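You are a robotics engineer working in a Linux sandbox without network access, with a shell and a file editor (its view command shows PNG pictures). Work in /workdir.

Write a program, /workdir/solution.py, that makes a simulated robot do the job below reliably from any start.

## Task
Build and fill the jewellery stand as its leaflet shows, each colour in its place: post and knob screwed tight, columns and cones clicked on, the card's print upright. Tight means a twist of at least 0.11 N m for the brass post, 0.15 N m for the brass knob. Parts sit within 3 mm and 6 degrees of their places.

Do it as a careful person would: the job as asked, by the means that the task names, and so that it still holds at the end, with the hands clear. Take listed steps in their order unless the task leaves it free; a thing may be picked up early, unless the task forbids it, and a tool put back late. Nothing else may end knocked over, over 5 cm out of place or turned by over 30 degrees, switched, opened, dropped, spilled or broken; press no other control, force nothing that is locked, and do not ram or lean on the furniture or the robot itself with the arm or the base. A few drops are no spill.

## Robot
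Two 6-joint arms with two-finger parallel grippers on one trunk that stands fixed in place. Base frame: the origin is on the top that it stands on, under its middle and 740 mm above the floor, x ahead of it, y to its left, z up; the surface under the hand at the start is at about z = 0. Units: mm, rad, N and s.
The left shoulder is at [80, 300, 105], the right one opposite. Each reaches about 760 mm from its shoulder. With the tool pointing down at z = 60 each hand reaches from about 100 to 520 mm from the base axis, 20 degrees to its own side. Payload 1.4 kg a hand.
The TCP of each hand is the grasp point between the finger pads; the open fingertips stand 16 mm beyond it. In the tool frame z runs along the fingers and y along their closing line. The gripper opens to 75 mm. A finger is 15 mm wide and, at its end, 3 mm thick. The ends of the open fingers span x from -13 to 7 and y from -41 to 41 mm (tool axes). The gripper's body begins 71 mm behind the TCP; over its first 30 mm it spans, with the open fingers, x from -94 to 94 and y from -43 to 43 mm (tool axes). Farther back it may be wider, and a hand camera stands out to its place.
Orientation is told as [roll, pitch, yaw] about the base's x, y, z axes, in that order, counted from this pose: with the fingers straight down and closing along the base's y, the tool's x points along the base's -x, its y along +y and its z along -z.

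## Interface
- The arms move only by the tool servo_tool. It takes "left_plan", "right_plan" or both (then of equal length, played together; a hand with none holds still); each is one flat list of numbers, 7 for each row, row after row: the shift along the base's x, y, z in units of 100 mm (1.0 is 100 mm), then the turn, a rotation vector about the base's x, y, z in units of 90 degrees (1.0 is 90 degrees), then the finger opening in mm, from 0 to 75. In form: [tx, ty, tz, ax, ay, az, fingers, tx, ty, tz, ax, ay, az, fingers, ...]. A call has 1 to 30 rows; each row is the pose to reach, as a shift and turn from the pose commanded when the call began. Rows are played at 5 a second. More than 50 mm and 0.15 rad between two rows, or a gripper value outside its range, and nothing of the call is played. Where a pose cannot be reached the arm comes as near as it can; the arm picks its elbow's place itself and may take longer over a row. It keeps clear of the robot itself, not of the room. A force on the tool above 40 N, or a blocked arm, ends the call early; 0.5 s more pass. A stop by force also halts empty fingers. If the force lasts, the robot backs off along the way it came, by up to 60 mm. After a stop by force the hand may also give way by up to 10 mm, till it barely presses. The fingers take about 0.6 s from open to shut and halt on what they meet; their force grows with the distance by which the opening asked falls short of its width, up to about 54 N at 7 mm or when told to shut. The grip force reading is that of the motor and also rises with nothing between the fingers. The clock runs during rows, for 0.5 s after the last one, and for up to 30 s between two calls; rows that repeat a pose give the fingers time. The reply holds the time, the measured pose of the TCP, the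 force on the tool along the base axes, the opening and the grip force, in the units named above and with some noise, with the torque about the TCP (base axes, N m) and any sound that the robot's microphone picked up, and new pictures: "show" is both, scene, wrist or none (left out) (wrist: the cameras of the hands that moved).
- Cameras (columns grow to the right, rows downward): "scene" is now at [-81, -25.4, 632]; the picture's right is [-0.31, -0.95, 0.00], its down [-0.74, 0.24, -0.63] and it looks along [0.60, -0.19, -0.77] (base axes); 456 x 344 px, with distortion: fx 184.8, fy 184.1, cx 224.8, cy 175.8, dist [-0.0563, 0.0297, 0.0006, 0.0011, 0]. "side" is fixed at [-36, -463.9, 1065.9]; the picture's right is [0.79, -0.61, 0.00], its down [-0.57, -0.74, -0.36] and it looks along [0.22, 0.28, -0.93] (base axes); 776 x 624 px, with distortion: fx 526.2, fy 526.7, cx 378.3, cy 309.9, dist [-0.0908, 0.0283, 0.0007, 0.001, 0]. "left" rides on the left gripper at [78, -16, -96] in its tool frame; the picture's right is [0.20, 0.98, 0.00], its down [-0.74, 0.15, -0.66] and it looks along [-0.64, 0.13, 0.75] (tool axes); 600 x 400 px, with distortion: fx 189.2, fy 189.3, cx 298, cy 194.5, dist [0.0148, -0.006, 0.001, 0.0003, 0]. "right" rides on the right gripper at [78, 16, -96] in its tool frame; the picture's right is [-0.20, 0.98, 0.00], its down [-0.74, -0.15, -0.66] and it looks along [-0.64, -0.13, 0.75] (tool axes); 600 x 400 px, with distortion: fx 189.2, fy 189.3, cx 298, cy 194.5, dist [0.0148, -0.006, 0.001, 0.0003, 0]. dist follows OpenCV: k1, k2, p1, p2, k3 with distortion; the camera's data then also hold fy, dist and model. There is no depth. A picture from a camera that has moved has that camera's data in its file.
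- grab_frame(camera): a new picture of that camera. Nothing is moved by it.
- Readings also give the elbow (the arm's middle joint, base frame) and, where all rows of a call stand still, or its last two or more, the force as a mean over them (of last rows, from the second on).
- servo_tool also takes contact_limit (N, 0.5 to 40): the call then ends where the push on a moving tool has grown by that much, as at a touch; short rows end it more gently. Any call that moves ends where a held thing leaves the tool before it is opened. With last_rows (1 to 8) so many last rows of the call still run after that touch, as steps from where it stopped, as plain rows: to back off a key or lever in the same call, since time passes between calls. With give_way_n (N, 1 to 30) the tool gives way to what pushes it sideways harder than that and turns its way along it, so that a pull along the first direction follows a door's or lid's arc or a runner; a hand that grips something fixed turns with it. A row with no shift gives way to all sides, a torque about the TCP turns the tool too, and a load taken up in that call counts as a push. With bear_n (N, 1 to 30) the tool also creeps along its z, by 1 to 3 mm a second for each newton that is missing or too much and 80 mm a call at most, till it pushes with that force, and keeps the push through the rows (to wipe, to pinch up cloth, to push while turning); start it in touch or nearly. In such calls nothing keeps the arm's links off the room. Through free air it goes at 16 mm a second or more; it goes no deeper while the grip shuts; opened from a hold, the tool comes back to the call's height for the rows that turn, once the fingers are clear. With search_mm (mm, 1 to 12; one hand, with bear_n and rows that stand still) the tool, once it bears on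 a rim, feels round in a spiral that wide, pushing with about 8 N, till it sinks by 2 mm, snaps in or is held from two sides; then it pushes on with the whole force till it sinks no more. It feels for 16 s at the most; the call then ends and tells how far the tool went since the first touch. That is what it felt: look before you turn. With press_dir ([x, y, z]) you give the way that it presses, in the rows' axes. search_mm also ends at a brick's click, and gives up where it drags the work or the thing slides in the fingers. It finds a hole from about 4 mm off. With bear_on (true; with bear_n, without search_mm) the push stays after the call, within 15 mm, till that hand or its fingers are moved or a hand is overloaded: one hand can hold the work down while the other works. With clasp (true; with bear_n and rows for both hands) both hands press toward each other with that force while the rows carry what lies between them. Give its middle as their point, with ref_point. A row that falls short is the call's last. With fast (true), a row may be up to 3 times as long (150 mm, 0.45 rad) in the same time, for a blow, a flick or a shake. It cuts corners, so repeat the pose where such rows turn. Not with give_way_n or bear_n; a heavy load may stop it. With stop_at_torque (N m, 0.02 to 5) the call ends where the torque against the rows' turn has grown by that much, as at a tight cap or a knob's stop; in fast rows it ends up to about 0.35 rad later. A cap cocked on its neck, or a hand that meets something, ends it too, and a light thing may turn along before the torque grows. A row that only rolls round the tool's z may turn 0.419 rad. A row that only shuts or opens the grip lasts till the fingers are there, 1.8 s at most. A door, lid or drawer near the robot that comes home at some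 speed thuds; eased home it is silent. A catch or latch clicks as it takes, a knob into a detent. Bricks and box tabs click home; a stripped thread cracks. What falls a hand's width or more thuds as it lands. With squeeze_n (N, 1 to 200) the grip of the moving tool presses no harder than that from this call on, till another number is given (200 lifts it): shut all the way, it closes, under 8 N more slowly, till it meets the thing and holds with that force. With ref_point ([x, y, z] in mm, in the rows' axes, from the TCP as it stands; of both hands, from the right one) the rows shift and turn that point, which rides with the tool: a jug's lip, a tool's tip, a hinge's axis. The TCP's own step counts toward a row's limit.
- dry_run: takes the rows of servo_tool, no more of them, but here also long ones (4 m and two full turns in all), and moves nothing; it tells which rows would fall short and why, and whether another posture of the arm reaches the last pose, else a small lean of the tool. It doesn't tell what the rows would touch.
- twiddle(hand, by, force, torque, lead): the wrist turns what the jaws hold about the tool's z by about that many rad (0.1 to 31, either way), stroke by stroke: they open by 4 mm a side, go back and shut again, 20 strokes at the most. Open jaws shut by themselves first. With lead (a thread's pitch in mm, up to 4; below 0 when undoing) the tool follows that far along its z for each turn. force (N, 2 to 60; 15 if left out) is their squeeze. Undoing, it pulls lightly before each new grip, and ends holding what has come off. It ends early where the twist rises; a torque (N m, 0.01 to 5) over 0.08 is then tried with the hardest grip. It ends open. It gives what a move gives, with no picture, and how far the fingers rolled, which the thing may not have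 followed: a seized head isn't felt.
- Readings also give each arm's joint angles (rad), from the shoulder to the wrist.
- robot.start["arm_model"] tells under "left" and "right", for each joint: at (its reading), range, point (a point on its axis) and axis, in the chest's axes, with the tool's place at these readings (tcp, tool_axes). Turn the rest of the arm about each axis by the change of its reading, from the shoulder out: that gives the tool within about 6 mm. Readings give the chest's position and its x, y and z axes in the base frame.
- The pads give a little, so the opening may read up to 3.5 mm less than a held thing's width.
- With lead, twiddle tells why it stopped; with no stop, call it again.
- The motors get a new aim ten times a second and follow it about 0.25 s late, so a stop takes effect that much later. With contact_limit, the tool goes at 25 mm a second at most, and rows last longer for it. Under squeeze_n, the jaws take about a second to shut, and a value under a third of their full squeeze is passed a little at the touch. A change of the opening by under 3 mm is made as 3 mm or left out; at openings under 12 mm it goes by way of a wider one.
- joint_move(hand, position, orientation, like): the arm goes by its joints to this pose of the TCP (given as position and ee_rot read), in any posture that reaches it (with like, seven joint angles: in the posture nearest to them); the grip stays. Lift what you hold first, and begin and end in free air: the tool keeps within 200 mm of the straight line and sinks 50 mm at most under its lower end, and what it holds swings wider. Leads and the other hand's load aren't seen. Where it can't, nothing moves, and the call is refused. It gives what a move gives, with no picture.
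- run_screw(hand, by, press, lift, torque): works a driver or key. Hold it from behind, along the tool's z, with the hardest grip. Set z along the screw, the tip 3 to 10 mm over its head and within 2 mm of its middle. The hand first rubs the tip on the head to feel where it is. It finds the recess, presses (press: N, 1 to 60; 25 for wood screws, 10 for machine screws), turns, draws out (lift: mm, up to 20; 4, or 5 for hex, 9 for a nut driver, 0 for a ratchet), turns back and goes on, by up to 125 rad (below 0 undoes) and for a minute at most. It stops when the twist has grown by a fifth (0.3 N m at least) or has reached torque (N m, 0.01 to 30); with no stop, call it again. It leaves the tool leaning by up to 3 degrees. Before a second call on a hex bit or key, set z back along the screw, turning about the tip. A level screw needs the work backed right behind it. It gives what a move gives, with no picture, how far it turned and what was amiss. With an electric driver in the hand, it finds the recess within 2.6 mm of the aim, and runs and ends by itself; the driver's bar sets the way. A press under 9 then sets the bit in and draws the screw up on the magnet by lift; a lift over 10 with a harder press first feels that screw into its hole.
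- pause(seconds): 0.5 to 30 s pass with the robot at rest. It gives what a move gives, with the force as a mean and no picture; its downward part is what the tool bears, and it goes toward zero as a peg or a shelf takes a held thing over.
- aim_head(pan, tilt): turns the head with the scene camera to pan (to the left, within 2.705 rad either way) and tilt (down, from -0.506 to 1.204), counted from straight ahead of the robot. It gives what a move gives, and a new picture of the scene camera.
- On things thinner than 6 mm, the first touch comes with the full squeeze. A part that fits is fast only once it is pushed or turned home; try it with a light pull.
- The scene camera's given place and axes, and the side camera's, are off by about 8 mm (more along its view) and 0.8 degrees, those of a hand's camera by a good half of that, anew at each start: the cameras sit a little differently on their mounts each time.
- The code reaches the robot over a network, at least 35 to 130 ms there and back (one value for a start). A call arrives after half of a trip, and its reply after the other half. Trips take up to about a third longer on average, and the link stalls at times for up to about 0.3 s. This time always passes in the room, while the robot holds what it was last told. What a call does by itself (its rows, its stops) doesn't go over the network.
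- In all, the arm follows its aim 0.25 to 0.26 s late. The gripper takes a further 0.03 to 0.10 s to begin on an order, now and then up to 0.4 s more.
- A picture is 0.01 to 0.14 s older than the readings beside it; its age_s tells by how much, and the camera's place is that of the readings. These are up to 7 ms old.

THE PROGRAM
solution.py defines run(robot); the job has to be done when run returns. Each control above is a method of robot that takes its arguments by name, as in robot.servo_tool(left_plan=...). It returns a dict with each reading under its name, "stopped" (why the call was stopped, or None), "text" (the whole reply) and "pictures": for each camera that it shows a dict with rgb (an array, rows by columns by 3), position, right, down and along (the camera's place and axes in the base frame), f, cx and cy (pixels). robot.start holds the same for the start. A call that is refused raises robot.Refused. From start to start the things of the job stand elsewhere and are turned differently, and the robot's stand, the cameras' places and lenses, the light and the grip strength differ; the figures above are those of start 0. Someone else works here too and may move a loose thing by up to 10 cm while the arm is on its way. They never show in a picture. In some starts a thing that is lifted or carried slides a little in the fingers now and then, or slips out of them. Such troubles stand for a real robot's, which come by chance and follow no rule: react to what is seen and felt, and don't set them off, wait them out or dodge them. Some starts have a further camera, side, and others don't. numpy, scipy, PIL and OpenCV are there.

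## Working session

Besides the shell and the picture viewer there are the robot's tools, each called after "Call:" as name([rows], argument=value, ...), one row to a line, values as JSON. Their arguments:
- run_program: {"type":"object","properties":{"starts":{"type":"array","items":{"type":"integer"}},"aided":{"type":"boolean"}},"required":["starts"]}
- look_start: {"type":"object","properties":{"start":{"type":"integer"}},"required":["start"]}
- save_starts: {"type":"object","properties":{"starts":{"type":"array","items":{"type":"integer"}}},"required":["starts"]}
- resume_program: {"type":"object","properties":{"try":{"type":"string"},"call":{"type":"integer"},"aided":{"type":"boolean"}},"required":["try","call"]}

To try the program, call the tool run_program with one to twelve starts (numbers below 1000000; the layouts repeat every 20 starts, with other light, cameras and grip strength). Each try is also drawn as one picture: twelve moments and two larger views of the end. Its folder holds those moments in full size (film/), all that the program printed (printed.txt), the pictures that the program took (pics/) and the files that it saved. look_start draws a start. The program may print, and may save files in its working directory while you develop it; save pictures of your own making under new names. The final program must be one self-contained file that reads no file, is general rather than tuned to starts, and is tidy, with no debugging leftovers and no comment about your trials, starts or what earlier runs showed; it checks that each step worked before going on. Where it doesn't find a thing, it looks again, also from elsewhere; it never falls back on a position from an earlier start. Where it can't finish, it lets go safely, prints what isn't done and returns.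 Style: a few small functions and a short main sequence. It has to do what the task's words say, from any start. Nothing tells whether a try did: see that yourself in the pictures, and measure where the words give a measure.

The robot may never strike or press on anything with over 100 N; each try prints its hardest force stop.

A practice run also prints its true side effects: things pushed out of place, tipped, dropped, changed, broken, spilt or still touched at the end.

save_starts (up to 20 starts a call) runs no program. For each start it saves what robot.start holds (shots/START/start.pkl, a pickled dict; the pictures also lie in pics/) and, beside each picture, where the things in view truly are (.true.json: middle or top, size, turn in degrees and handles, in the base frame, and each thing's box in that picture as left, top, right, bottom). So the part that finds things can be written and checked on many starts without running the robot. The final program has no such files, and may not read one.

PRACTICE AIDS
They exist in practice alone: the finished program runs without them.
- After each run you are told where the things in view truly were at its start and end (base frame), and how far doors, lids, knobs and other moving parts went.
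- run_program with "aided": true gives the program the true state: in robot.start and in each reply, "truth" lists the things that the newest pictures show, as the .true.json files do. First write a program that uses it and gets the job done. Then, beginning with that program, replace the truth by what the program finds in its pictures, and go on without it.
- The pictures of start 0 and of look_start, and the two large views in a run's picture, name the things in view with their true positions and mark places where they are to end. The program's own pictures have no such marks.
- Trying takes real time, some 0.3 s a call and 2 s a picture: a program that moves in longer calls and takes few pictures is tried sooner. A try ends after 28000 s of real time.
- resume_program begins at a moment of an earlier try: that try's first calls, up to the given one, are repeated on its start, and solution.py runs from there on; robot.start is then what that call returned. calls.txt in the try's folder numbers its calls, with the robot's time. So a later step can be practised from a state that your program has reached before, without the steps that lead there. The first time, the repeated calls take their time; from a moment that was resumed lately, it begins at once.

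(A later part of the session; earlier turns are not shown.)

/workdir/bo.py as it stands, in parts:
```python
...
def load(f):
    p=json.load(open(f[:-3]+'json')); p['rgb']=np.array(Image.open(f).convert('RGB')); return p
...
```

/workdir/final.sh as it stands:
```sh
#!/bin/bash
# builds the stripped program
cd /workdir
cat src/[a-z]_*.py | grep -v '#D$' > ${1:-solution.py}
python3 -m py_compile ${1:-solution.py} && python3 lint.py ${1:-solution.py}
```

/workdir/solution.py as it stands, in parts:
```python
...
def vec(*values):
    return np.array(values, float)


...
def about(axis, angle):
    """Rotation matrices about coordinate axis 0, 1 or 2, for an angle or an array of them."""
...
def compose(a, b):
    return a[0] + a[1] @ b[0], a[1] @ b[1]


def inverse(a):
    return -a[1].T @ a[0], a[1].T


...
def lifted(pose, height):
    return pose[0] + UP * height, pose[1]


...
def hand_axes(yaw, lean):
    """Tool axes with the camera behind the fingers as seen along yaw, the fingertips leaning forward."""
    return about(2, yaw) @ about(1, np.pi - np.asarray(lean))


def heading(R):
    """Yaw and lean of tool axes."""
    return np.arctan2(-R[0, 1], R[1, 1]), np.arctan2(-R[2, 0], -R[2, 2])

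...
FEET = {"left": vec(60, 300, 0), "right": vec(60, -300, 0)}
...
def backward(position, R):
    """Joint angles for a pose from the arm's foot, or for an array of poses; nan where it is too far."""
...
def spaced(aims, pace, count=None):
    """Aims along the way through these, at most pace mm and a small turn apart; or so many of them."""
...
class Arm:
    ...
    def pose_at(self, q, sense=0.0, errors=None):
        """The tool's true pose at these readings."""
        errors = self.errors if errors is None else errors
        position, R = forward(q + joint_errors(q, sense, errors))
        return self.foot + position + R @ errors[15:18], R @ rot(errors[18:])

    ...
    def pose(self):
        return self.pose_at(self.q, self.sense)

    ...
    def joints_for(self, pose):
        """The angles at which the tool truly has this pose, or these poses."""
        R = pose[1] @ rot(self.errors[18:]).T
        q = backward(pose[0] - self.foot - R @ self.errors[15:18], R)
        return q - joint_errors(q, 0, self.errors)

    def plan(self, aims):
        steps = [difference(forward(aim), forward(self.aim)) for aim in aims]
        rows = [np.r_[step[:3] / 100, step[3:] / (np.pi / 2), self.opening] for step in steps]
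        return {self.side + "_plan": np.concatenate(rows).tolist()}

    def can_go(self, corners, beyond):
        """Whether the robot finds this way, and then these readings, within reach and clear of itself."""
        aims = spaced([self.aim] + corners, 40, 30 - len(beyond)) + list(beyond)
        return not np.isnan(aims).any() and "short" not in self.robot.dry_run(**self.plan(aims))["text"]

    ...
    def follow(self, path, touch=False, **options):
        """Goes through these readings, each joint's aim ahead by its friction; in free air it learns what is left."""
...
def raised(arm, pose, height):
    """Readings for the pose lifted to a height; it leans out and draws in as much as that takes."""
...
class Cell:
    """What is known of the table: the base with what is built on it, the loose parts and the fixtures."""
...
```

Call:
run_program(starts=[180,181,184,186,189,192,195,196,182,199])

```text
start 180: the program ran to its end; ended at 2048 s after 1338 calls; force stops 0; side effects: none; picture: runs/039_start180/film.png
truly, at the start (base frame, mm): marble base middle [284.0, -228.0, 19.0], turned -83.0 degrees; red bangle middle [440.0, -31.0, 8.0], turned -179.0 degrees; yellow bangle middle [246.0, -14.0, 8.0], turned 174.0 degrees; green bangle middle [348.0, 115.0, 8.0], turned -167.0 degrees; blue bangle middle [155.0, 117.0, 8.0], turned 171.0 degrees; white bangle middle [536.0, 25.0, 8.0], turned 177.0 degrees; purple bangle middle [351.0, 21.0, 8.0], turned 177.0 degrees; gold ring middle [272.0, 124.0, 5.0], turned 162.0 degrees; pink ring middle [446.0, 106.0, 5.0], turned 150.0 degrees; teal ring middle [152.0, 208.0, 5.0], turned -168.0 degrees; trinket dish middle [305.0, -525.0, 8.0], turned -170.0 degrees; price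 card middle [164.0, -647.0, 31.0], turned -117.0 degrees; bangle column middle [446.0, -439.0, 41.0], turned -54.0 degrees; bangle column middle [391.0, -604.0, 41.0], turned -88.0 degrees; ring cone middle [155.0, -427.0, 22.0], turned -103.0 degrees; ring cone middle [311.0, -429.0, 22.0], turned -114.0 degrees
truly, at the end (base frame, mm): marble base middle [285.0, -228.0, 19.0], turned -83.0 degrees; red bangle middle [306.0, -125.0, 26.0], turned -149.0 degrees; yellow bangle middle [307.0, -124.0, 42.0], turned 160.0 degrees; green bangle middle [305.0, -124.0, 58.0], turned 102.0 degrees; blue bangle middle [331.0, -322.0, 26.0], turned 74.0 degrees; white bangle middle [333.0, -322.0, 42.0], turned 25.0 degrees; purple bangle middle [331.0, -321.0, 58.0], turned 102.0 degrees; gold ring middle [222.0, -124.0, 35.0], turned 127.0 degrees; pink ring middle [229.0, -178.0, 35.0], turned 115.0 degrees; teal ring middle [237.0, -233.0, 35.0], turned 126.0 degrees; trinket dish middle [323.0, -222.0, 116.0], turned -110.0 degrees; price card middle [242.0, -329.0, 41.0], turned -83.0 degrees; bangle column middle [332.0, -322.0, 59.0], turned -67.0 degrees; bangle column middle [306.0, -124.0, 59.0], turned 16.0 degrees; ring cone middle [235.0, -234.0, 40.0], turned -87.0 degrees; ring cone middle [221.0, -125.0, 40.0], turned -9.0 degrees
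Setback at 802 s: the red bangle is not on its place.
Setback at 832 s: the fingers do not get down beside the red bangle.
Setback at 906 s: the red bangle is not on its place.
Setback at 972 s: the blue bangle is not where it was.
Setback at 1299 s: the green bangle is not on its place.
Setback at 1349 s: the green bangle is not on its place.
Setback at 1404 s: the green bangle is not on its place.
Setback at 1526 s: the fingers have not got the cone.
Setback at 1544 s: the fingers have not got the cone.
Setback at 1561 s: the fingers have not got the cone.
Setback at 1660 s: the fingers have not got the cone.
Setback at 1683 s: the fingers have not got the cone.

start 181: the program ran to its end; ended at 1665 s after 1075 calls; force stops 0; side effects: none; picture: runs/039_start181/film.png
truly, at the start (base frame, mm): marble base middle [306.0, -234.0, 19.0], turned -99.0 degrees; red bangle middle [435.0, 6.0, 8.0], turned 177.0 degrees; yellow bangle middle [249.0, 8.0, 8.0], turned -176.0 degrees; green bangle middle [351.0, 113.0, 8.0], turned -170.0 degrees; blue bangle middle [251.0, 119.0, 8.0], turned 172.0 degrees; white bangle middle [454.0, 155.0, 8.0], turned -179.0 degrees; purple bangle middle [345.0, 7.0, 8.0], turned -179.0 degrees; gold ring middle [270.0, 233.0, 5.0], turned 166.0 degrees; pink ring middle [491.0, 81.0, 5.0], turned -177.0 degrees; teal ring middle [127.0, 72.0, 5.0], turned -167.0 degrees; trinket dish middle [352.0, -512.0, 8.0], turned -158.0 degrees; price card middle [364.0, -662.0, 31.0], turned -85.0 degrees; bangle column middle [447.0, -445.0, 41.0], turned -105.0 degrees; bangle column middle [473.0, -536.0, 41.0], turned -85.0 degrees; ring cone middle [166.0, -424.0, 22.0], turned -104.0 degrees; ring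 cone middle [297.0, -431.0, 22.0], turned -101.0 degrees
truly, at the end (base frame, mm): marble base middle [306.0, -234.0, 19.0], turned -99.0 degrees; red bangle middle [356.0, -141.0, 26.0], turned 114.0 degrees; yellow bangle middle [355.0, -143.0, 42.0], turned 169.0 degrees; green bangle middle [357.0, -140.0, 58.0], turned 111.0 degrees; blue bangle middle [326.0, -339.0, 26.0], turned 19.0 degrees; white bangle middle [323.0, -338.0, 42.0], turned 0.0 degrees; purple bangle middle [324.0, -338.0, 58.0], turned 76.0 degrees; gold ring middle [276.0, -116.0, 35.0], turned 86.0 degrees; pink ring middle [266.0, -171.0, 35.0], turned 146.0 degrees; teal ring middle [257.0, -225.0, 35.0], turned -167.0 degrees; trinket dish middle [345.0, -241.0, 116.0], turned -112.0 degrees; price card middle [236.0, -320.0, 41.0], turned 81.0 degrees; bangle column middle [324.0, -338.0, 59.0], turned -135.0 degrees; bangle column middle [357.0, -141.0, 59.0], turned -11.0 degrees; ring cone middle [257.0, -226.0, 40.0], turned 48.0 degrees; ring cone middle [266.0, -171.0, 40.0], turned 18.0 degrees
Setback at 946 s: the blue bangle is not on its place.
Setback at 1010 s: the yellow bangle is not on its place.
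Setback at 1217 s: the green bangle is not on its place.
Setback at 1329 s: the fingers have not got the cone.

start 184: the program ran to its end; ended at 2081 s after 1685 calls; force stops 0; side effects: none; picture: runs/039_start184/film.png
truly, at the start (base frame, mm): marble base middle [330.0, -241.0, 19.0], turned -80.0 degrees; red bangle middle [486.0, 3.0, 8.0], turned -159.0 degrees; yellow bangle middle [179.0, -26.0, 8.0], turned 177.0 degrees; green bangle middle [350.0, 104.0, 8.0], turned -176.0 degrees; blue bangle middle [252.0, 96.0, 8.0], turned 179.0 degrees; white bangle middle [459.0, 130.0, 8.0], turned 163.0 degrees; purple bangle middle [356.0, -15.0, 8.0], turned 174.0 degrees; gold ring middle [388.0, 233.0, 5.0], turned 164.0 degrees; pink ring middle [328.0, 220.0, 5.0], turned -176.0 degrees; teal ring middle [169.0, 173.0, 5.0], turned -145.0 degrees; trinket dish middle [315.0, -521.0, 8.0], turned 159.0 degrees; price card middle [281.0, -639.0, 31.0], turned -110.0 degrees; bangle column middle [450.0, -445.0, 41.0], turned -90.0 degrees; bangle column middle [431.0, -581.0, 41.0], turned -67.0 degrees; ring cone middle [134.0, -326.0, 22.0], turned -74.0 degrees; ring cone middle [282.0, -435.0, 22.0], turned -91.0 degrees
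truly, at the end (base frame, mm): marble base middle [330.0, -241.0, 19.0], turned -80.0 degrees; red bangle middle [348.0, -135.0, 26.0], turned 123.0 degrees; yellow bangle middle [348.0, -136.0, 42.0], turned 178.0 degrees; green bangle middle [349.0, -136.0, 58.0], turned 120.0 degrees; blue bangle middle [381.0, -333.0, 26.0], turned 88.0 degrees; white bangle middle [381.0, -335.0, 42.0], turned 10.0 degrees; purple bangle middle [381.0, -334.0, 58.0], turned 98.0 degrees; gold ring middle [263.0, -140.0, 35.0], turned 101.0 degrees; pink ring middle [273.0, -195.0, 35.0], turned 133.0 degrees; teal ring middle [283.0, -250.0, 35.0], turned 105.0 degrees; trinket dish middle [369.0, -235.0, 116.0], turned -140.0 degrees; price card middle [292.0, -345.0, 41.0], turned -80.0 degrees; bangle column middle [348.0, -137.0, 59.0], turned 0.0 degrees; bangle column middle [382.0, -334.0, 59.0], turned 68.0 degrees; ring cone middle [281.0, -250.0, 40.0], turned 176.0 degrees; ring cone middle [272.0, -196.0, 40.0], turned 58.0 degrees
Setback at 834 s: the red bangle is not where it was.
Setback at 920 s: the arm fell short.
Setback at 969 s: the arm fell short.
Setback at 1178 s: the yellow bangle is not on its place.
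Setback at 1250 s: the yellow bangle is not on its place.
Setback at 1541 s: the green bangle is not on its place.

start 186: the program ran to its end; ended at 1594 s after 1051 calls; force stops 0; side effects: none; picture: runs/039_start186/film.png
truly, at the start (base frame, mm): marble base middle [297.0, -234.0, 19.0], turned -82.0 degrees; red bangle middle [439.0, -10.0, 8.0], turned 176.0 degrees; yellow bangle middle [117.0, -110.0, 8.0], turned -178.0 degrees; green bangle middle [225.0, -13.0, 8.0], turned -180.0 degrees; blue bangle middle [236.0, 102.0, 8.0], turned 175.0 degrees; white bangle middle [418.0, 102.0, 8.0], turned -148.0 degrees; purple bangle middle [319.0, -13.0, 8.0], turned 174.0 degrees; gold ring middle [322.0, 137.0, 5.0], turned -171.0 degrees; pink ring middle [447.0, 222.0, 5.0], turned 172.0 degrees; teal ring middle [149.0, 172.0, 5.0], turned 165.0 degrees; trinket dish middle [402.0, -510.0, 8.0], turned -173.0 degrees; price card middle [289.0, -632.0, 31.0], turned -98.0 degrees; bangle column middle [453.0, -336.0, 41.0], turned -68.0 degrees; bangle column middle [506.0, -543.0, 41.0], turned -108.0 degrees; ring cone middle [265.0, -482.0, 22.0], turned -110.0 degrees; ring cone middle [318.0, -435.0, 22.0], turned -64.0 degrees
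truly, at the end (base frame, mm): marble base middle [297.0, -234.0, 19.0], turned -82.0 degrees; red bangle middle [320.0, -130.0, 26.0], turned -139.0 degrees; yellow bangle middle [318.0, -131.0, 42.0], turned 166.0 degrees; green bangle middle [320.0, -130.0, 58.0], turned -179.0 degrees; blue bangle middle [346.0, -329.0, 26.0], turned 69.0 degrees; white bangle middle [345.0, -328.0, 42.0], turned 102.0 degrees; purple bangle middle [346.0, -327.0, 58.0], turned 83.0 degrees; gold ring middle [235.0, -131.0, 35.0], turned 122.0 degrees; pink ring middle [242.0, -186.0, 35.0], turned 106.0 degrees; teal ring middle [250.0, -241.0, 35.0], turned 116.0 degrees; trinket dish middle [337.0, -229.0, 116.0], turned -143.0 degrees; price card middle [256.0, -336.0, 41.0], turned -83.0 degrees; bangle column middle [319.0, -130.0, 59.0], turned -8.0 degrees; bangle column middle [345.0, -329.0, 59.0], turned -3.0 degrees; ring cone middle [233.0, -132.0, 40.0], turned 10.0 degrees; ring cone middle [248.0, -241.0, 40.0], turned 56.0 degrees
Setback at 828 s: the blue bangle is not on its place.
Setback at 887 s: the blue bangle is not on its place.

start 189: the program ran to its end; ended at 1791 s after 1358 calls; force stops 0; side effects: none; picture: runs/039_start189/film.png
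truly, at the start (base frame, mm): marble base middle [299.0, -235.0, 19.0], turned -82.0 degrees; red bangle middle [445.0, -1.0, 8.0], turned -171.0 degrees; yellow bangle middle [230.0, 4.0, 8.0], turned -174.0 degrees; green bangle middle [351.0, 97.0, 8.0], turned 177.0 degrees; blue bangle middle [254.0, 124.0, 8.0], turned -174.0 degrees; white bangle middle [543.0, 86.0, 8.0], turned -167.0 degrees; purple bangle middle [346.0, -11.0, 8.0], turned 173.0 degrees; gold ring middle [425.0, 196.0, 5.0], turned 176.0 degrees; pink ring middle [331.0, 224.0, 5.0], turned 160.0 degrees; teal ring middle [129.0, 104.0, 5.0], turned 160.0 degrees; trinket dish middle [247.0, -544.0, 8.0], turned 159.0 degrees; price card middle [289.0, -665.0, 31.0], turned -121.0 degrees; bangle column middle [440.0, -453.0, 41.0], turned -103.0 degrees; bangle column middle [498.0, -527.0, 41.0], turned -94.0 degrees; ring cone middle [124.0, -391.0, 22.0], turned -101.0 degrees; ring cone middle [256.0, -450.0, 22.0], turned -76.0 degrees
truly, at the end (base frame, mm): marble base middle [299.0, -235.0, 19.0], turned -82.0 degrees; red bangle middle [321.0, -130.0, 26.0], turned 126.0 degrees; yellow bangle middle [319.0, -132.0, 42.0], turned 171.0 degrees; green bangle middle [319.0, -132.0, 58.0], turned 116.0 degrees; blue bangle middle [348.0, -330.0, 26.0], turned 49.0 degrees; white bangle middle [348.0, -329.0, 42.0], turned 39.0 degrees; purple bangle middle [349.0, -330.0, 58.0], turned 83.0 degrees; gold ring middle [234.0, -133.0, 35.0], turned 110.0 degrees; pink ring middle [242.0, -189.0, 35.0], turned 111.0 degrees; teal ring middle [251.0, -242.0, 35.0], turned 175.0 degrees; trinket dish middle [338.0, -230.0, 116.0], turned -132.0 degrees; price card middle [259.0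, -336.0, 41.0], turned -82.0 degrees; bangle column middle [320.0, -131.0, 59.0], turned 2.0 degrees; bangle column middle [349.0, -329.0, 59.0], turned 12.0 degrees; ring cone middle [234.0, -134.0, 40.0], turned -34.0 degrees; ring cone middle [242.0, -188.0, 40.0], turned 57.0 degrees
Setback at 841 s: the red bangle is not on its place.
Setback at 871 s: the fingers do not get down beside the red bangle.

start 192: the program ran to its end; ended at 1535 s after 944 calls; force stops 0; side effects: none; picture: runs/039_start192/film.png
truly, at the start (base frame, mm): marble base middle [295.0, -244.0, 19.0], turned -98.0 degrees; red bangle middle [520.0, 0.0, 8.0], turned 163.0 degrees; yellow bangle middle [204.0, -6.0, 8.0], turned -161.0 degrees; green bangle middle [351.0, 109.0, 8.0], turned -169.0 degrees; blue bangle middle [141.0, 106.0, 8.0], turned 146.0 degrees; white bangle middle [460.0, 124.0, 8.0], turned 176.0 degrees; purple bangle middle [367.0, -17.0, 8.0], turned -167.0 degrees; gold ring middle [232.0, 141.0, 5.0], turned 148.0 degrees; pink ring middle [305.0, 182.0, 5.0], turned -168.0 degrees; teal ring middle [252.0, 188.0, 5.0], turned -171.0 degrees; trinket dish middle [385.0, -560.0, 8.0], turned -171.0 degrees; price card middle [209.0, -637.0, 31.0], turned -130.0 degrees; bangle column middle [444.0, -465.0, 41.0], turned -88.0 degrees; bangle column middle [488.0, -550.0, 41.0], turned -87.0 degrees; ring cone middle [223.0, -442.0, 22.0], turned -68.0 degrees; ring cone middle [289.0, -437.0, 22.0], turned -80.0 degrees
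truly, at the end (base frame, mm): marble base middle [295.0, -244.0, 19.0], turned -98.0 degrees; red bangle middle [344.0, -150.0, 26.0], turned 132.0 degrees; yellow bangle middle [345.0, -150.0, 42.0], turned -176.0 degrees; green bangle middle [343.0, -151.0, 58.0], turned 113.0 degrees; blue bangle middle [317.0, -348.0, 26.0], turned 26.0 degrees; white bangle middle [316.0, -348.0, 42.0], turned -8.0 degrees; purple bangle middle [316.0, -349.0, 58.0], turned 88.0 degrees; gold ring middle [262.0, -127.0, 35.0], turned 130.0 degrees; pink ring middle [254.0, -182.0, 35.0], turned 144.0 degrees; teal ring middle [247.0, -236.0, 35.0], turned 139.0 degrees; trinket dish middle [334.0, -251.0, 116.0], turned -113.0 degrees; price card middle [227.0, -329.0, 41.0], turned -98.0 degrees; bangle column middle [315.0, -348.0, 59.0], turned -118.0 degrees; bangle column middle [344.0, -150.0, 59.0], turned -12.0 degrees; ring cone middle [254.0, -182.0, 40.0], turned 53.0 degrees; ring cone middle [246.0, -237.0, 40.0], turned 24.0 degrees
Setback at 295 s: the dish is not where it was.

start 195: the program ran to its end; ended at 1631 s after 1111 calls; force stops 0; side effects: none; picture: runs/039_start195/film.png
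truly, at the start (base frame, mm): marble base middle [292.0, -240.0, 19.0], turned -81.0 degrees; red bangle middle [444.0, -18.0, 8.0], turned 175.0 degrees; yellow bangle middle [174.0, -16.0, 8.0], turned 173.0 degrees; green bangle middle [351.0, 112.0, 8.0], turned 175.0 degrees; blue bangle middle [118.0, 91.0, 8.0], turned -157.0 degrees; white bangle middle [539.0, 95.0, 8.0], turned 173.0 degrees; purple bangle middle [291.0, -3.0, 8.0], turned 169.0 degrees; gold ring middle [304.0, 195.0, 5.0], turned 172.0 degrees; pink ring middle [498.0, 170.0, 5.0], turned 146.0 degrees; teal ring middle [253.0, 238.0, 5.0], turned 160.0 degrees; trinket dish middle [316.0, -514.0, 8.0], turned -174.0 degrees; price card middle [229.0, -635.0, 31.0], turned -92.0 degrees; bangle column middle [430.0, -447.0, 41.0], turned -88.0 degrees; bangle column middle [420.0, -585.0, 41.0], turned -113.0 degrees; ring cone middle [139.0, -343.0, 22.0], turned -101.0 degrees; ring cone middle [306.0, -440.0, 22.0], turned -64.0 degrees
truly, at the end (base frame, mm): marble base middle [292.0, -240.0, 19.0], turned -81.0 degrees; red bangle middle [312.0, -135.0, 26.0], turned -124.0 degrees; yellow bangle middle [311.0, -135.0, 42.0], turned 173.0 degrees; green bangle middle [312.0, -135.0, 58.0], turned 113.0 degrees; blue bangle middle [341.0, -333.0, 26.0], turned 98.0 degrees; white bangle middle [343.0, -333.0, 42.0], turned 20.0 degrees; purple bangle middle [341.0, -332.0, 58.0], turned 95.0 degrees; gold ring middle [224.0, -139.0, 35.0], turned 122.0 degrees; pink ring middle [235.0, -193.0, 35.0], turned 90.0 degrees; teal ring middle [245.0, -247.0, 35.0], turned 112.0 degrees; trinket dish middle [331.0, -234.0, 116.0], turned -113.0 degrees; price card middle [252.0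, -341.0, 41.0], turned -82.0 degrees; bangle column middle [341.0, -333.0, 59.0], turned -87.0 degrees; bangle column middle [312.0, -135.0, 59.0], turned -8.0 degrees; ring cone middle [234.0, -193.0, 40.0], turned -130.0 degrees; ring cone middle [242.0, -247.0, 40.0], turned 56.0 degrees
Setback at 110 s: stopped in row 5 (right hand): the held thing left the tool; the commanded pose is now the measured one.

start 196: the program ran to its end; ended at 897 s after 494 calls; force stops 0; side effects: none; picture: runs/039_start196/film.png
truly, at the start (base frame, mm): marble base middle [309.0, -233.0, 19.0], turned -78.0 degrees; red bangle middle [447.0, 0.0, 8.0], turned 152.0 degrees; yellow bangle middle [205.0, -14.0, 8.0], turned 177.0 degrees; green bangle middle [336.0, 127.0, 8.0], turned 180.0 degrees; blue bangle middle [229.0, 107.0, 8.0], turned -159.0 degrees; white bangle middle [565.0, 19.0, 8.0], turned 177.0 degrees; purple bangle middle [345.0, -4.0, 8.0], turned 171.0 degrees; gold ring middle [414.0, 133.0, 5.0], turned 164.0 degrees; pink ring middle [427.0, 192.0, 5.0], turned 178.0 degrees; teal ring middle [233.0, 189.0, 5.0], turned -178.0 degrees; trinket dish middle [288.0, -515.0, 8.0], turned 149.0 degrees; price card middle [326.0, -661.0, 31.0], turned -95.0 degrees; bangle column middle [467.0, -407.0, 41.0], turned -91.0 degrees; bangle column middle [422.0, -536.0, 41.0], turned -112.0 degrees; ring cone middle [145.0, -334.0, 22.0], turned -69.0 degrees; ring cone middle [293.0, -433.0, 22.0], turned -106.0 degrees
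truly, at the end (base frame, mm): marble base middle [309.0, -233.0, 19.0], turned -78.0 degrees; red bangle middle [110.0, 7.0, 8.0], turned 27.0 degrees; yellow bangle middle [205.0, -14.0, 8.0], turned 177.0 degrees; green bangle middle [336.0, 127.0, 8.0], turned 180.0 degrees; blue bangle middle [229.0, 107.0, 8.0], turned -159.0 degrees; white bangle middle [565.0, 19.0, 8.0], turned 177.0 degrees; purple bangle middle [345.0, -4.0, 8.0], turned 171.0 degrees; gold ring middle [414.0, 133.0, 5.0], turned 164.0 degrees; pink ring middle [427.0, 192.0, 5.0], turned 178.0 degrees; teal ring middle [233.0, 189.0, 5.0], turned -178.0 degrees; trinket dish middle [347.0, -226.0, 116.0], turned -158.0 degrees; price card middle [324.0, -660.0, 31.0], turned -94.0 degrees; bangle column middle [364.0, -324.0, 59.0], turned -107.0 degrees; bangle column middle [323.0, -128.0, 59.0], turned -22.0 degrees; ring cone middle [145.0, -334.0, 22.0], turned -69.0 degrees; ring cone middle [293.0, -433.0, 22.0], turned -106.0 degrees
Setback at 336 s: stopped in row 8 (right hand): the held thing left the tool; the commanded pose is now the measured one.
Setback at 426 s: stopped in row 6 (right hand): the held thing left the tool; the commanded pose is now the measured one.
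Setback at 868 s: the arm finds no way.
Setback at 871 s: the arm finds no way.
Setback at 873 s: the arm finds no way.
Setback at 876 s: the arm finds no way.
Setback at 879 s: the arm finds no way.
Setback at 882 s: the arm finds no way.
Setback at 885 s: the arm finds no way.
Stopped: the arm finds no way. Not done: red bangle, blue bangle, yellow bangle, white bangle, green bangle, purple bangle, cone, cone, cone, gold ring, pink ring, teal ring, card.
Setback at 887 s: the arm finds no way.
Setback at 892 s: the arm finds no way.
Setback at 897 s: the arm finds no way.

start 182: the program ran to its end; ended at 1731 s after 1105 calls; force stops 0; side effects: none; picture: runs/039_start182/film.png
truly, at the start (base frame, mm): marble base middle [328.0, -236.0, 19.0], turned -73.0 degrees; red bangle middle [496.0, 6.0, 8.0], turned 174.0 degrees; yellow bangle middle [207.0, 5.0, 8.0], turned -163.0 degrees; green bangle middle [359.0, 114.0, 8.0], turned -180.0 degrees; blue bangle middle [212.0, 112.0, 8.0], turned 175.0 degrees; white bangle middle [463.0, 116.0, 8.0], turned -159.0 degrees; purple bangle middle [318.0, 5.0, 8.0], turned -166.0 degrees; gold ring middle [297.0, 196.0, 5.0], turned -169.0 degrees; pink ring middle [390.0, 234.0, 5.0], turned -171.0 degrees; teal ring middle [210.0, 230.0, 5.0], turned 180.0 degrees; trinket dish middle [349.0, -510.0, 8.0], turned -162.0 degrees; price card middle [182.0, -661.0, 31.0], turned -53.0 degrees; bangle column middle [438.0, -447.0, 41.0], turned -86.0 degrees; bangle column middle [446.0, -546.0, 41.0], turned -116.0 degrees; ring cone middle [218.0, -448.0, 22.0], turned -101.0 degrees; ring cone middle [305.0, -435.0, 22.0], turned -90.0 degrees
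truly, at the end (base frame, mm): marble base middle [328.0, -236.0, 19.0], turned -73.0 degrees; red bangle middle [331.0, -130.0, 26.0], turned 78.0 degrees; yellow bangle middle [331.0, -131.0, 42.0], turned -148.0 degrees; green bangle middle [333.0, -130.0, 58.0], turned 133.0 degrees; blue bangle middle [389.0, -321.0, 26.0], turned 95.0 degrees; white bangle middle [391.0, -322.0, 42.0], turned 64.0 degrees; purple bangle middle [389.0, -322.0, 58.0], turned 119.0 degrees; gold ring middle [249.0, -147.0, 35.0], turned 141.0 degrees; pink ring middle [264.0, -198.0, 35.0], turned 94.0 degrees; teal ring middle [281.0, -251.0, 35.0], turned 129.0 degrees; trinket dish middle [365.0, -225.0, 116.0], turned -119.0 degrees; price card middle [303.0, -342.0, 41.0], turned -73.0 degrees; bangle column middle [332.0, -131.0, 59.0], turned -11.0 degrees; bangle column middle [390.0, -322.0, 59.0], turned -116.0 degrees; ring cone middle [248.0, -146.0, 40.0], turned 34.0 degrees; ring cone middle [264.0, -198.0, 40.0], turned 60.0 degrees
Setback at 764 s: the arm fell short.
Setback at 787 s: the arm fell short.

start 199: the program ran to its end; ended at 1707 s after 1113 calls; force stops 0; side effects: none; picture: runs/039_start199/film.png
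truly, at the start (base frame, mm): marble base middle [286.0, -233.0, 19.0], turned -108.0 degrees; red bangle middle [449.0, 5.0, 8.0], turned -177.0 degrees; yellow bangle middle [207.0, 8.0, 8.0], turned -162.0 degrees; green bangle middle [355.0, 92.0, 8.0], turned 168.0 degrees; blue bangle middle [200.0, 117.0, 8.0], turned 173.0 degrees; white bangle middle [499.0, 98.0, 8.0], turned 178.0 degrees; purple bangle middle [341.0, -6.0, 8.0], turned -172.0 degrees; gold ring middle [429.0, 158.0, 5.0], turned 170.0 degrees; pink ring middle [369.0, 233.0, 5.0], turned -176.0 degrees; teal ring middle [220.0, 199.0, 5.0], turned 148.0 degrees; trinket dish middle [384.0, -519.0, 8.0], turned 177.0 degrees; price card middle [300.0, -659.0, 31.0], turned -82.0 degrees; bangle column middle [457.0, -410.0, 41.0], turned -95.0 degrees; bangle column middle [484.0, -530.0, 41.0], turned -72.0 degrees; ring cone middle [277.0, -481.0, 22.0], turned -96.0 degrees; ring cone middle [326.0, -435.0, 22.0], turned -95.0 degrees
truly, at the end (base frame, mm): marble base middle [286.0, -233.0, 19.0], turned -108.0 degrees; red bangle middle [349.0, -148.0, 26.0], turned 73.0 degrees; yellow bangle middle [351.0, -148.0, 42.0], turned 153.0 degrees; green bangle middle [351.0, -149.0, 58.0], turned 74.0 degrees; blue bangle middle [288.0, -340.0, 26.0], turned 158.0 degrees; white bangle middle [288.0, -339.0, 42.0], turned 10.0 degrees; purple bangle middle [290.0, -338.0, 58.0], turned 83.0 degrees; gold ring middle [272.0, -111.0, 35.0], turned 57.0 degrees; pink ring middle [256.0, -165.0, 35.0], turned 104.0 degrees; teal ring middle [239.0, -219.0, 35.0], turned 68.0 degrees; trinket dish middle [324.0, -246.0, 116.0], turned -154.0 degrees; price card middle [205.0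, -306.0, 41.0], turned 72.0 degrees; bangle column middle [350.0, -149.0, 59.0], turned -50.0 degrees; bangle column middle [289.0, -339.0, 59.0], turned 18.0 degrees; ring cone middle [239.0, -218.0, 40.0], turned 9.0 degrees; ring cone middle [256.0, -165.0, 40.0], turned -4.0 degrees
Setback at 911 s: the blue bangle is not on its place.
```

View /workdir/runs/039_start196/film.png

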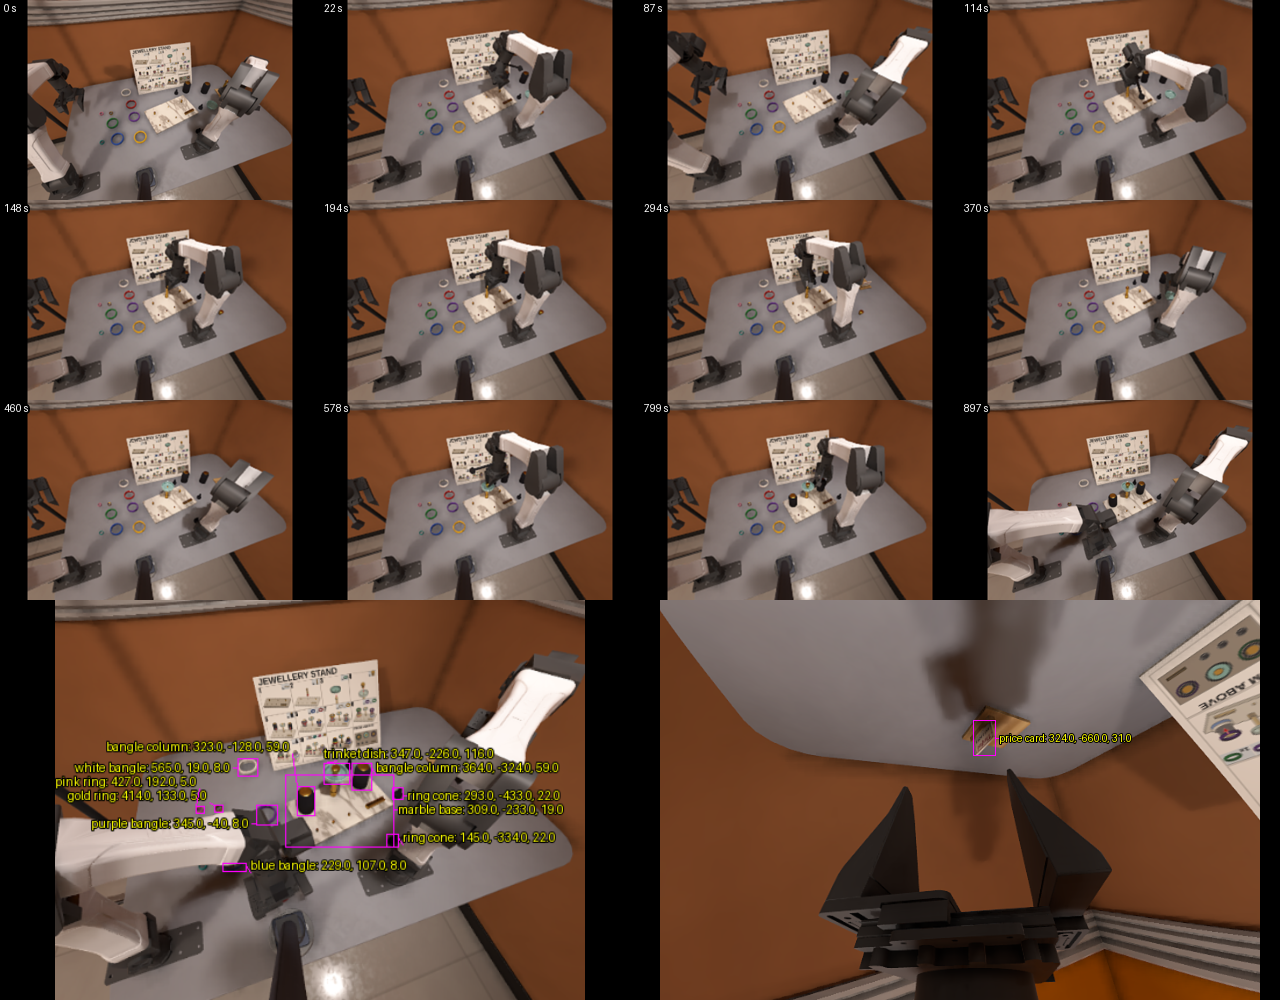

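```bash
cd /workdir; cp solution.py final_039.py; tail -n +400 runs/039_start196/calls.txt | awk '{printf "%s:%s:%s ", $1,$2,substr($4,1,5)}'; echo; ls runs/039_start196/pics | grep png | sort -n | tail -14 | tr '\n' ' '; python3 - <<'EOF'
import json,glob,pickle,numpy as np
import final_039 as S
M=pickle.load(open('mount.pkl','rb'))
fs=sorted(glob.glob('runs/039_start196/pics/*.json'),key=lambda s:int(s.split('/')[-1].split('_')[0]))[-12:]
for f in fs:
    j=json.load(open(f)); side=f.split('_')[-1][:-5]
    if side not in M: continue
    t=S.compose((np.array(j['position']),np.array([j['right'],j['down'],j['along']]).T),S.inverse(M[side]))
    print(f[-14:],t[0].round(0),np.round(S.heading(t[1]),2),'cam',j['position'],S.backward(t[0]-S.FEET[side],t[1]).round(2))
EOF
```

```text
400:831.6:servo 401:832.7:servo 402:833.7:servo 403:834.8:servo 404:835.8:servo 405:836.8:servo 406:837.8:servo 407:839.0:servo 408:840.3:servo 409:841.3:servo 410:843.0:servo 411:844.2:servo 412:845.6:servo 413:846.6:servo 414:848.3:servo 415:850.3:servo 416:850.6:dry_r 417:850.7:dry_r 418:850.9:dry_r 419:851.1:dry_r 420:851.2:dry_r 421:851.3:dry_r 422:851.5:dry_r 423:856.1:servo 424:857.6:servo 425:858.8:servo 426:860.3:servo 427:861.5:servo 428:862.7:servo 429:863.8:servo 430:864.8:servo 431:866.3:servo 432:867.9:servo 433:868.1:dry_r 434:868.2:dry_r 435:868.4:dry_r 436:868.6:dry_r 437:869.6:servo 438:870.6:servo 439:870.8:dry_r 440:870.9:dry_r 441:871.2:dry_r 442:871.3:dry_r 443:872.3:servo 444:873.4:servo 445:873.5:dry_r 446:873.6:dry_r 447:873.9:dry_r 448:874.0:dry_r 449:875.0:servo 450:876.0:servo 451:876.3:dry_r 452:876.4:dry_r 453:876.7:dry_r 454:876.8:dry_r 455:877.9:servo 456:878.9:servo 457:879.2:dry_r 458:879.4:dry_r 459:879.7:dry_r 460:879.8:dry_r 461:880.8:servo 462:881.9:servo 463:882.0:dry_r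 464:882.2:dry_r 465:882.4:dry_r 466:882.5:dry_r 467:883.6:servo 468:884.6:servo 469:884.8:dry_r 470:884.9:dry_r 471:885.1:dry_r 472:885.3:dry_r 473:886.3:servo 474:887.4:servo 475:887.5:dry_r 476:887.6:dry_r 477:887.9:dry_r 478:888.0:dry_r 479:889.0:servo 480:890.0:servo 481:891.1:servo 482:892.1:servo 483:892.2:dry_r 484:892.4:dry_r 485:892.6:dry_r 486:892.7:dry_r 487:893.8:servo 488:894.8:servo 489:895.8:servo 490:896.8:servo 491:897.0:dry_r 492:897.1:dry_r 493:897.3:dry_r 494:897.4:dry_r 
410_right.png 412_right.png 413_right.png 417_right.png 419_right.png 421_right.png 431_right.png 436_right.png 441_left.png 443_left.png 444_left.png 461_left.png 469_left.png 478_left.png 413_right.json [ 469. -405.  105.] [-0.29  0.16] cam [384.9, -362.9, 188.6] [-0.25  0.64  1.04  1.3   0.01  0.04]
417_right.json [ 467. -408.  107.] [-0.29  0.15] cam [383.7, -366.0, 191.5] [-0.26  0.65  1.02  1.33  0.01  0.03]
419_right.json [ 365. -321.  101.] [-0.54  0.16] cam [295.2, -257.8, 184.1] [-0.08  0.16  1.73  1.12  0.09  0.45]
421_right.json [ 366. -325.   96.] [-0.56  0.16] cam [297.2, -260.8, 178.1] [-0.1   0.16  1.75  1.09  0.09  0.46]
431_right.json [ 365. -325.   71.] [-0.55  0.16] cam [295.7, -261.1, 153.1] [-0.1   0.17  1.84  0.99  0.09  0.45]
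436_right.json [ 366. -324.  103.] [-0.55  0.16] cam [295.4, -260.3, 184.9] [-0.09  0.15  1.73  1.12  0.09  0.45]
/441_left.json [406.  32. 172.] [-0.63  0.3 ] cam [314.9, 82.0, 242.3] [-0.65  0.64  0.78  1.43  0.03 -0.02]
/443_left.json [451.  -3.  39.] [-0.77  0.31] cam [366.6, 59.4, 107.3] [-0.65  0.82  1.01  1.01  0.06  0.11]
/444_left.json [450.  -4.  37.] [-0.76  0.32] cam [364.8, 58.1, 103.8] [-0.65  0.8   1.05  0.97  0.06  0.1 ]
/461_left.json [448.  -4.  39.] [-0.77  0.32] cam [362.3, 58.1, 106.2] [-0.65  0.79  1.06  0.97  0.06  0.1 ]
/469_left.json [103.   4.  40.] [-2.95  0.31] cam [202.1, 40.2, 108.0] [-1.4   0.14  1.99  0.99  0.31  1.56]
/478_left.json [105.  -0.  43.] [-2.94  0.3 ] cam [201.7, 38.3, 112.1] [-1.4   0.12  2.    0.97  0.29  1.54]
```

```bash
cd /workdir && cat > x18.py <<'EOF'
def run(robot):
    cell = Cell(robot); arm = cell.left
    for a in (cell.right, cell.left):
        a.follow([raised(a, a.pose, 200)])
    target = (vec(105, 0, 43), hand_axes(-2.94, 0.3))
    for h in (170, 150, 130, 110):
        up = [raised(arm, arm.pose, h), raised(arm, target, h), arm.joints_for(target)]
        ok = arm.can_go(up, [])
        print("in", h, ok)
        if ok: break
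    if not ok:
        up = [arm.joints_for((vec(200, 0, 130), target[1])), arm.joints_for(lifted(target, 70)), arm.joints_for(target)]
        print("other", arm.can_go(up, []))
    arm.follow(up)
    print(arm.pose[0], arm.q)
    goal = (arm.foot + about(2, 0.2) @ vec(260, 0, 215), hand_axes(0.2, 0.5))
    for h in (70, 90, 110, 130, 150, 170, 190, 210):
        c = [raised(arm, arm.pose, h), arm.joints_for(goal)]
        t = robot.dry_run(**arm.plan(spaced([arm.aim] + c, 40, 30)))["text"]
        p = arm.pose_at(c[0])
        print(h, p[0].round(), np.round(heading(p[1]), 2), arm.can_go(c[:1], []), t[:330].replace("\n", " "))
    for d in range(0, 360, 45):
        p = lifted((arm.pose[0] + about(2, np.radians(d)) @ vec(70, 0, 0), arm.pose[1]), 70)
        print("shift", d, arm.can_go([arm.joints_for(lifted(arm.pose, 70)), arm.joints_for(p)], []))
EOF
(cat src/[a-y]_*.py | grep -v '#D$'; cat x18.py) > solution.py; python3 -m py_compile solution.py
python3 - <<'EOF'
import json,glob,pickle,numpy as np
import final_039 as S
M=pickle.load(open('mount.pkl','rb'))
for k,times in ((182,(764,787)),(184,(920,969)),(180,(1526,1544,1561,1660,1683)),(181,(1329,))):
    calls=[l.split() for l in open(f'runs/039_start{k}/calls.txt')]
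    for t in times:
        n=min(calls,key=lambda c:abs(float(c[1])-t)); print(k,t,'call',n[0],' '.join(c[3][0] for c in calls[int(n[0])-14:int(n[0])+3]))
EOF
ls runs/039_start182/pics | grep png | sort -n | sed -n 95,135p | tr '\n' ' '
```

```text
182 764 call 375 s s s j s j s j s j s j s j s s d
182 787 call 397 j s s j s j s j s j s j s j s s d
184 920 call 619 s j s j s j s j s j s j s j s s d
184 969 call 663 j s j s j s j s j s j s j s j s s
180 1526 call 944 s s s s d s d s s s s s s s s s d
180 1544 call 957 s s s d s d s d s s s s s s s s d
180 1561 call 970 s s s d s d s d s s s s s s s s d
180 1660 call 1040 s s s s d s d s s s s s s s s d s
180 1683 call 1054 s d s d s d s s s s s s s s s s d
181 1329 call 823 s s s s s d s d s s s s s s s s d
477_right.png 479_right.png 480_right.png 492_right.png 503_right.png 505_right.png 510_left.png 512_left.png 513_left.png 526_left.png 528_left.png 536_left.png 541_right.png 543_right.png 544_right.png 557_right.png 559_right.png 561_right.png 572_right.png 578_right.png 580_right.png 582_right.png 584_right.png 586_right.png 587_right.png 602_right.png 604_right.png 605_right.png 617_right.png 625_right.png 630_left.png 632_left.png 633_left.png 652_left.png 654_left.png 664_left.png 669_right.png 671_right.png 672_right.png 689_right.png 691_right.png 
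```

Call:
run_program(starts=[196], aided=true)

```text
start 196: the program ran to its end; ended at 13 s after 28 calls; force stops 0; side effects: none; picture: runs/040_start196/film.png
truly, at the start (base frame, mm): marble base middle [309.0, -233.0, 19.0], turned -78.0 degrees; red bangle middle [447.0, 0.0, 8.0], turned 152.0 degrees; yellow bangle middle [205.0, -14.0, 8.0], turned 177.0 degrees; green bangle middle [336.0, 127.0, 8.0], turned 180.0 degrees; blue bangle middle [229.0, 107.0, 8.0], turned -159.0 degrees; white bangle middle [565.0, 19.0, 8.0], turned 177.0 degrees; purple bangle middle [345.0, -4.0, 8.0], turned 171.0 degrees; gold ring middle [414.0, 133.0, 5.0], turned 164.0 degrees; pink ring middle [427.0, 192.0, 5.0], turned 178.0 degrees; teal ring middle [233.0, 189.0, 5.0], turned -178.0 degrees; trinket dish middle [288.0, -515.0, 8.0], turned 149.0 degrees; price card middle [326.0, -661.0, 31.0], turned -95.0 degrees; bangle column middle [467.0, -407.0, 41.0], turned -91.0 degrees; bangle column middle [422.0, -536.0, 41.0], turned -112.0 degrees; ring cone middle [145.0, -334.0, 22.0], turned -69.0 degrees; ring cone middle [293.0, -433.0, 22.0], turned -106.0 degrees
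truly, at the end (base frame, mm): marble base middle [309.0, -233.0, 19.0], turned -78.0 degrees; red bangle middle [447.0, 0.0, 8.0], turned 152.0 degrees; yellow bangle middle [205.0, -14.0, 8.0], turned 177.0 degrees; green bangle middle [336.0, 127.0, 8.0], turned 180.0 degrees; blue bangle middle [229.0, 107.0, 8.0], turned -159.0 degrees; white bangle middle [565.0, 19.0, 8.0], turned 177.0 degrees; purple bangle middle [345.0, -4.0, 8.0], turned 171.0 degrees; gold ring middle [414.0, 133.0, 5.0], turned 164.0 degrees; pink ring middle [427.0, 192.0, 5.0], turned 178.0 degrees; teal ring middle [233.0, 189.0, 5.0], turned -178.0 degrees; trinket dish middle [288.0, -515.0, 8.0], turned 149.0 degrees; price card middle [326.0, -661.0, 31.0], turned -95.0 degrees; bangle column middle [467.0, -407.0, 41.0], turned -91.0 degrees; bangle column middle [422.0, -536.0, 41.0], turned -112.0 degrees; ring cone middle [145.0, -334.0, 22.0], turned -69.0 degrees; ring cone middle [293.0, -433.0, 22.0], turned -106.0 degrees
in 170 True
[102.19983495   4.48637986  36.39670571] [-1.4080283   0.17018371  1.97624679  1.00639438  0.29951029  1.5408297 ]
70 [102.   4.  70.] [-2.95  0.3 ] True left hand would fall short: row 30 (row 30: joint 4 at its end (1 is at the shoulder); short by 14.0 mm and 4.887 rad; another posture of the arm reaches the last pose)
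90 [102.   4.  90.] [-2.95  0.3 ] True left hand would fall short: row 30 (row 30: joint 4 at its end (1 is at the shoulder); short by 13.0 mm and 4.904 rad; another posture of the arm reaches the last pose)
110 [102.   4. 110.] [-2.95  0.3 ] True left hand would fall short: row 30 (row 30: joint 4 at its end (1 is at the shoulder); short by 13.0 mm and 4.904 rad; another posture of the arm reaches the last pose)
130 [102.   4. 130.] [-2.95  0.3 ] True left hand would fall short: row 30 (row 30: joint 4 at its end (1 is at the shoulder); short by 13.0 mm and 4.904 rad; another posture of the arm reaches the last pose)
150 [102.   4. 150.] [-2.95  0.3 ] True left hand would fall short: row 30 (row 30: joint 4 at its end (1 is at the shoulder); short by 13.0 mm and 4.904 rad; another posture of the arm reaches the last pose)
170 [102.   4. 170.] [-2.95  0.3 ] True left hand would fall short: row 30 (row 30: joint 4 at its end (1 is at the shoulder); short by 13.0 mm and 4.922 rad; another posture of the arm reaches the last pose)
190 [102.   4. 190.] [-2.95  0.31] True left hand would fall short: row 30 (row 30: joint 4 at its end (1 is at the shoulder); short by 13.0 mm and 4.904 rad; another posture of the arm reaches the last pose)
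210 [102.   4. 210.] [-2.94  0.31] True left hand would fall short: row 30 (row 30: joint 4 at its end (1 is at the shoulder); short by 13.0 mm and 4.904 rad; another posture of the arm reaches the last pose)
shift 0 True
shift 45 True
shift 90 True
shift 135 True
shift 180 False
shift 225 False
shift 270 True
shift 315 True
```

```bash
cd /workdir && python3 - <<'EOF'
import json,glob,pickle,numpy as np
import final_039 as S
M=pickle.load(open('mount.pkl','rb'))
# picture numbers are not call numbers: list poses in order, with neighbours
for k,lo,hi in ((182,380,440),(184,520,640),(180,860,1010)):
    fs=sorted(glob.glob(f'runs/039_start{k}/pics/*.json'),key=lambda s:int(s.split('/')[-1].split('_')[0]))
    print(k)
    for f in fs:
        n=int(f.split('/')[-1].split('_')[0]); side=f.split('_')[-1][:-5]
        if side not in M or not lo<=n<=hi: continue
        j=json.load(open(f))
        t=S.compose((np.array(j['position']),np.array([j['right'],j['down'],j['along']]).T),S.inverse(M[side]))
        print(f" {n}{side[0]}",t[0].round(0).astype(int).tolist(),np.round(S.heading(t[1]),1).tolist(),end=';')
    print()
EOF
```

```text
182
 382l [381, 85, 216] [-0.6, 0.4]; 384l [494, 7, 38] [-0.5, 0.5]; 385l [492, 2, 40] [-0.5, 0.5]; 403l [488, 6, 36] [-0.5, 0.5]; 405l [96, 7, 43] [-1.6, 0.5]; 425l [103, 7, 42] [-1.9, 0.5];
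184
 636r [64, 153, 56] [2.1, 0.5]; 637r [59, 157, 55] [2.1, 0.5]; 638r [58, 158, 55] [2.1, 0.5]; 640r [58, 158, 54] [2.1, 0.5];
180
 861r [309, -128, 69] [0.8, 0.1]; 866r [309, -127, 131] [0.8, 0.1]; 868r [317, -149, 150] [1.1, 0.3]; 870r [273, -145, 173] [0.1, 0.3]; 874r [239, -260, 185] [0.3, 0.2]; 876r [323, -142, 142] [1.4, 0.3]; 878r [276, -145, 174] [0.1, 0.3]; 880r [307, -149, 167] [0.6, 0.1]; 882r [311, -126, 131] [1.0, 0.1]; 883r [310, -125, 82] [1.0, 0.1]; 887r [310, -125, 129] [1.0, 0.1]; 889r [312, -124, 128] [0.8, 0.1]; 890r [309, -124, 121] [0.8, 0.1]; 901r [309, -127, 66] [0.8, 0.1]; 906r [306, -126, 129] [0.8, 0.1]; 908r [323, -146, 150] [1.4, 0.3]; 910r [275, -144, 173] [0.1, 0.3]; 914r [238, -260, 186] [0.3, 0.2]; 916r [321, -145, 149] [1.4, 0.3]; 919r [275, -143, 169] [0.1, 0.3]; 921r [305, -147, 165] [0.6, 0.1]; 923r [306, -127, 130] [1.0, 0.1]; 924r [311, -122, 85] [1.0, 0.1]; 925r [308, -125, 84] [1.0, 0.1]; 929r [306, -127, 130] [1.1, 0.1]; 931r [308, -129, 132] [0.8, 0.1]; 932r [312, -123, 122] [0.8, 0.1]; 944r [309, -126, 69] [0.8, 0.1]; 951r [308, -125, 131] [0.8, 0.1]; 953r [322, -145, 148] [1.4, 0.3]; 955r [302, -59, 205] [0.8, 0.3]; 957r [358, 19, 38] [0.8, 0.1]; 958r [355, 21, 37] [0.8, 0.1]; 971r [348, 16, 40] [0.8, 0.1]; 973r [332, -322, 129] [-0.5, 0.1]; 975r [337, -318, 121] [-0.5, 0.1]; 989r [332, -319, 71] [-0.5, 0.1]; 994r [329, -320, 131] [-0.5, 0.1]; 996r [269, -430, 169] [-0.5, 0.1]; 998r [313, -425, 67] [-0.5, 0.2]; 999r [316, -432, 65] [-0.5, 0.2]; 1000r [309, -430, 64] [-0.5, 0.2]; 1008r [240, -258, 185] [0.3, 0.1]; 1010r [272, -427, 166] [-0.5, 0.1];
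```

```bash
cd /workdir && grep -h -B3 "not got the cone" runs/0[23]*/dbg.txt | cut -c1-170 | head -40; grep -h "grasp\|grip " runs/032_start14[02]/dbg.txt | head -20; grep -n "#D" src/g_hand.py | cut -c1-200; ls shots/0/pics | head; python3 -c "
import json;d=json.load(open('shots/0/pics/000_scene.true.json'));print(str(d)[:600])"
```

```text
  settled [-0.5 -0.2  0.1] [-0.7 -5.8  1.4 -5.3  2.  -0.7]
  down [-0.1 -0.6 -0.1] t169 F[-1.2, 0.1, 3.0] M[0.05, 0.03, 0.1] w39.5 f0 
  shut t170 F[-0.1, -0.7, 2.7] M[0.03, 0.03, 0.03] w24.8 f59 
TROUBLE Trouble('the fingers have not got the cone') t172
121:    keep("held", view, pieces=[arm.gripped], pose=tool, doubt=near, others=cell.things()) #D
122:    say("  held", fit.matched, fit.open, axes.T @ fit.change * SC, "SLID" * int(slid), wide.matched, axes.T @ difference(wide.pose, tool) * SC, "w", arm.width) #D
153:        say("  floor %.1f" % felt) #D
163:    say("  down", arm.miss(stance) @ stance[1], brief(arm.reply, arm.side)) #D
173:    say("  shut", brief(arm.reply, arm.side)) #D
188:    say("room", gap, step and step.piece.name) #D
208:    say("pick", piece.name, arm.side, thing.pose[0], "tilt %.2f" % thing.tilt, "cost %.1f" % costs.min(), "t%.0f" % arm.reply["time"]) #D
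265:    say("aside", held.name, arm.side, spots[np.argmin(costs)], "gap %.0f" % gaps[np.argmin(costs)], "lean %.2f left %.2f" % resting_lean(held)) #D
000_left.json
000_left.png
000_left.true.json
000_right.json
000_right.png
000_right.true.json
000_scene.json
000_scene.png
000_scene.true.json
000_side.json
{'time_s': 0.0, 'things': [{'name': 'marble base', 'centre': [284.0, -228.0, 19.0], 'size': [300.0, 170.0, 38.0], 'yaw': -83.0, 'tilt': 0, 'foot_top_z': [0.0, 38.0], 'box': [202, 167, 286, 226]}, {'name': 'red bangle', 'centre': [440.0, -31.0, 8.0], 'size': [70.0, 70.0, 16.0], 'yaw': -179.0, 'tilt': 0, 'foot_top_z': [0.0, 16.0], 'box': [180, 170, 196, 183]}, {'name': 'yellow bangle', 'centre': [246.0, -14.0, 8.0], 'size': [70.0, 70.0, 16.0], 'yaw': 174.0, 'tilt': 0, 'foot_top_z': [0.0, 16.0], 'box': [184, 207, 204, 225]}, {'name': 'green bangle', 'centre': [348.0, 115.0, 8.0], 'size': [70.0, 7
```

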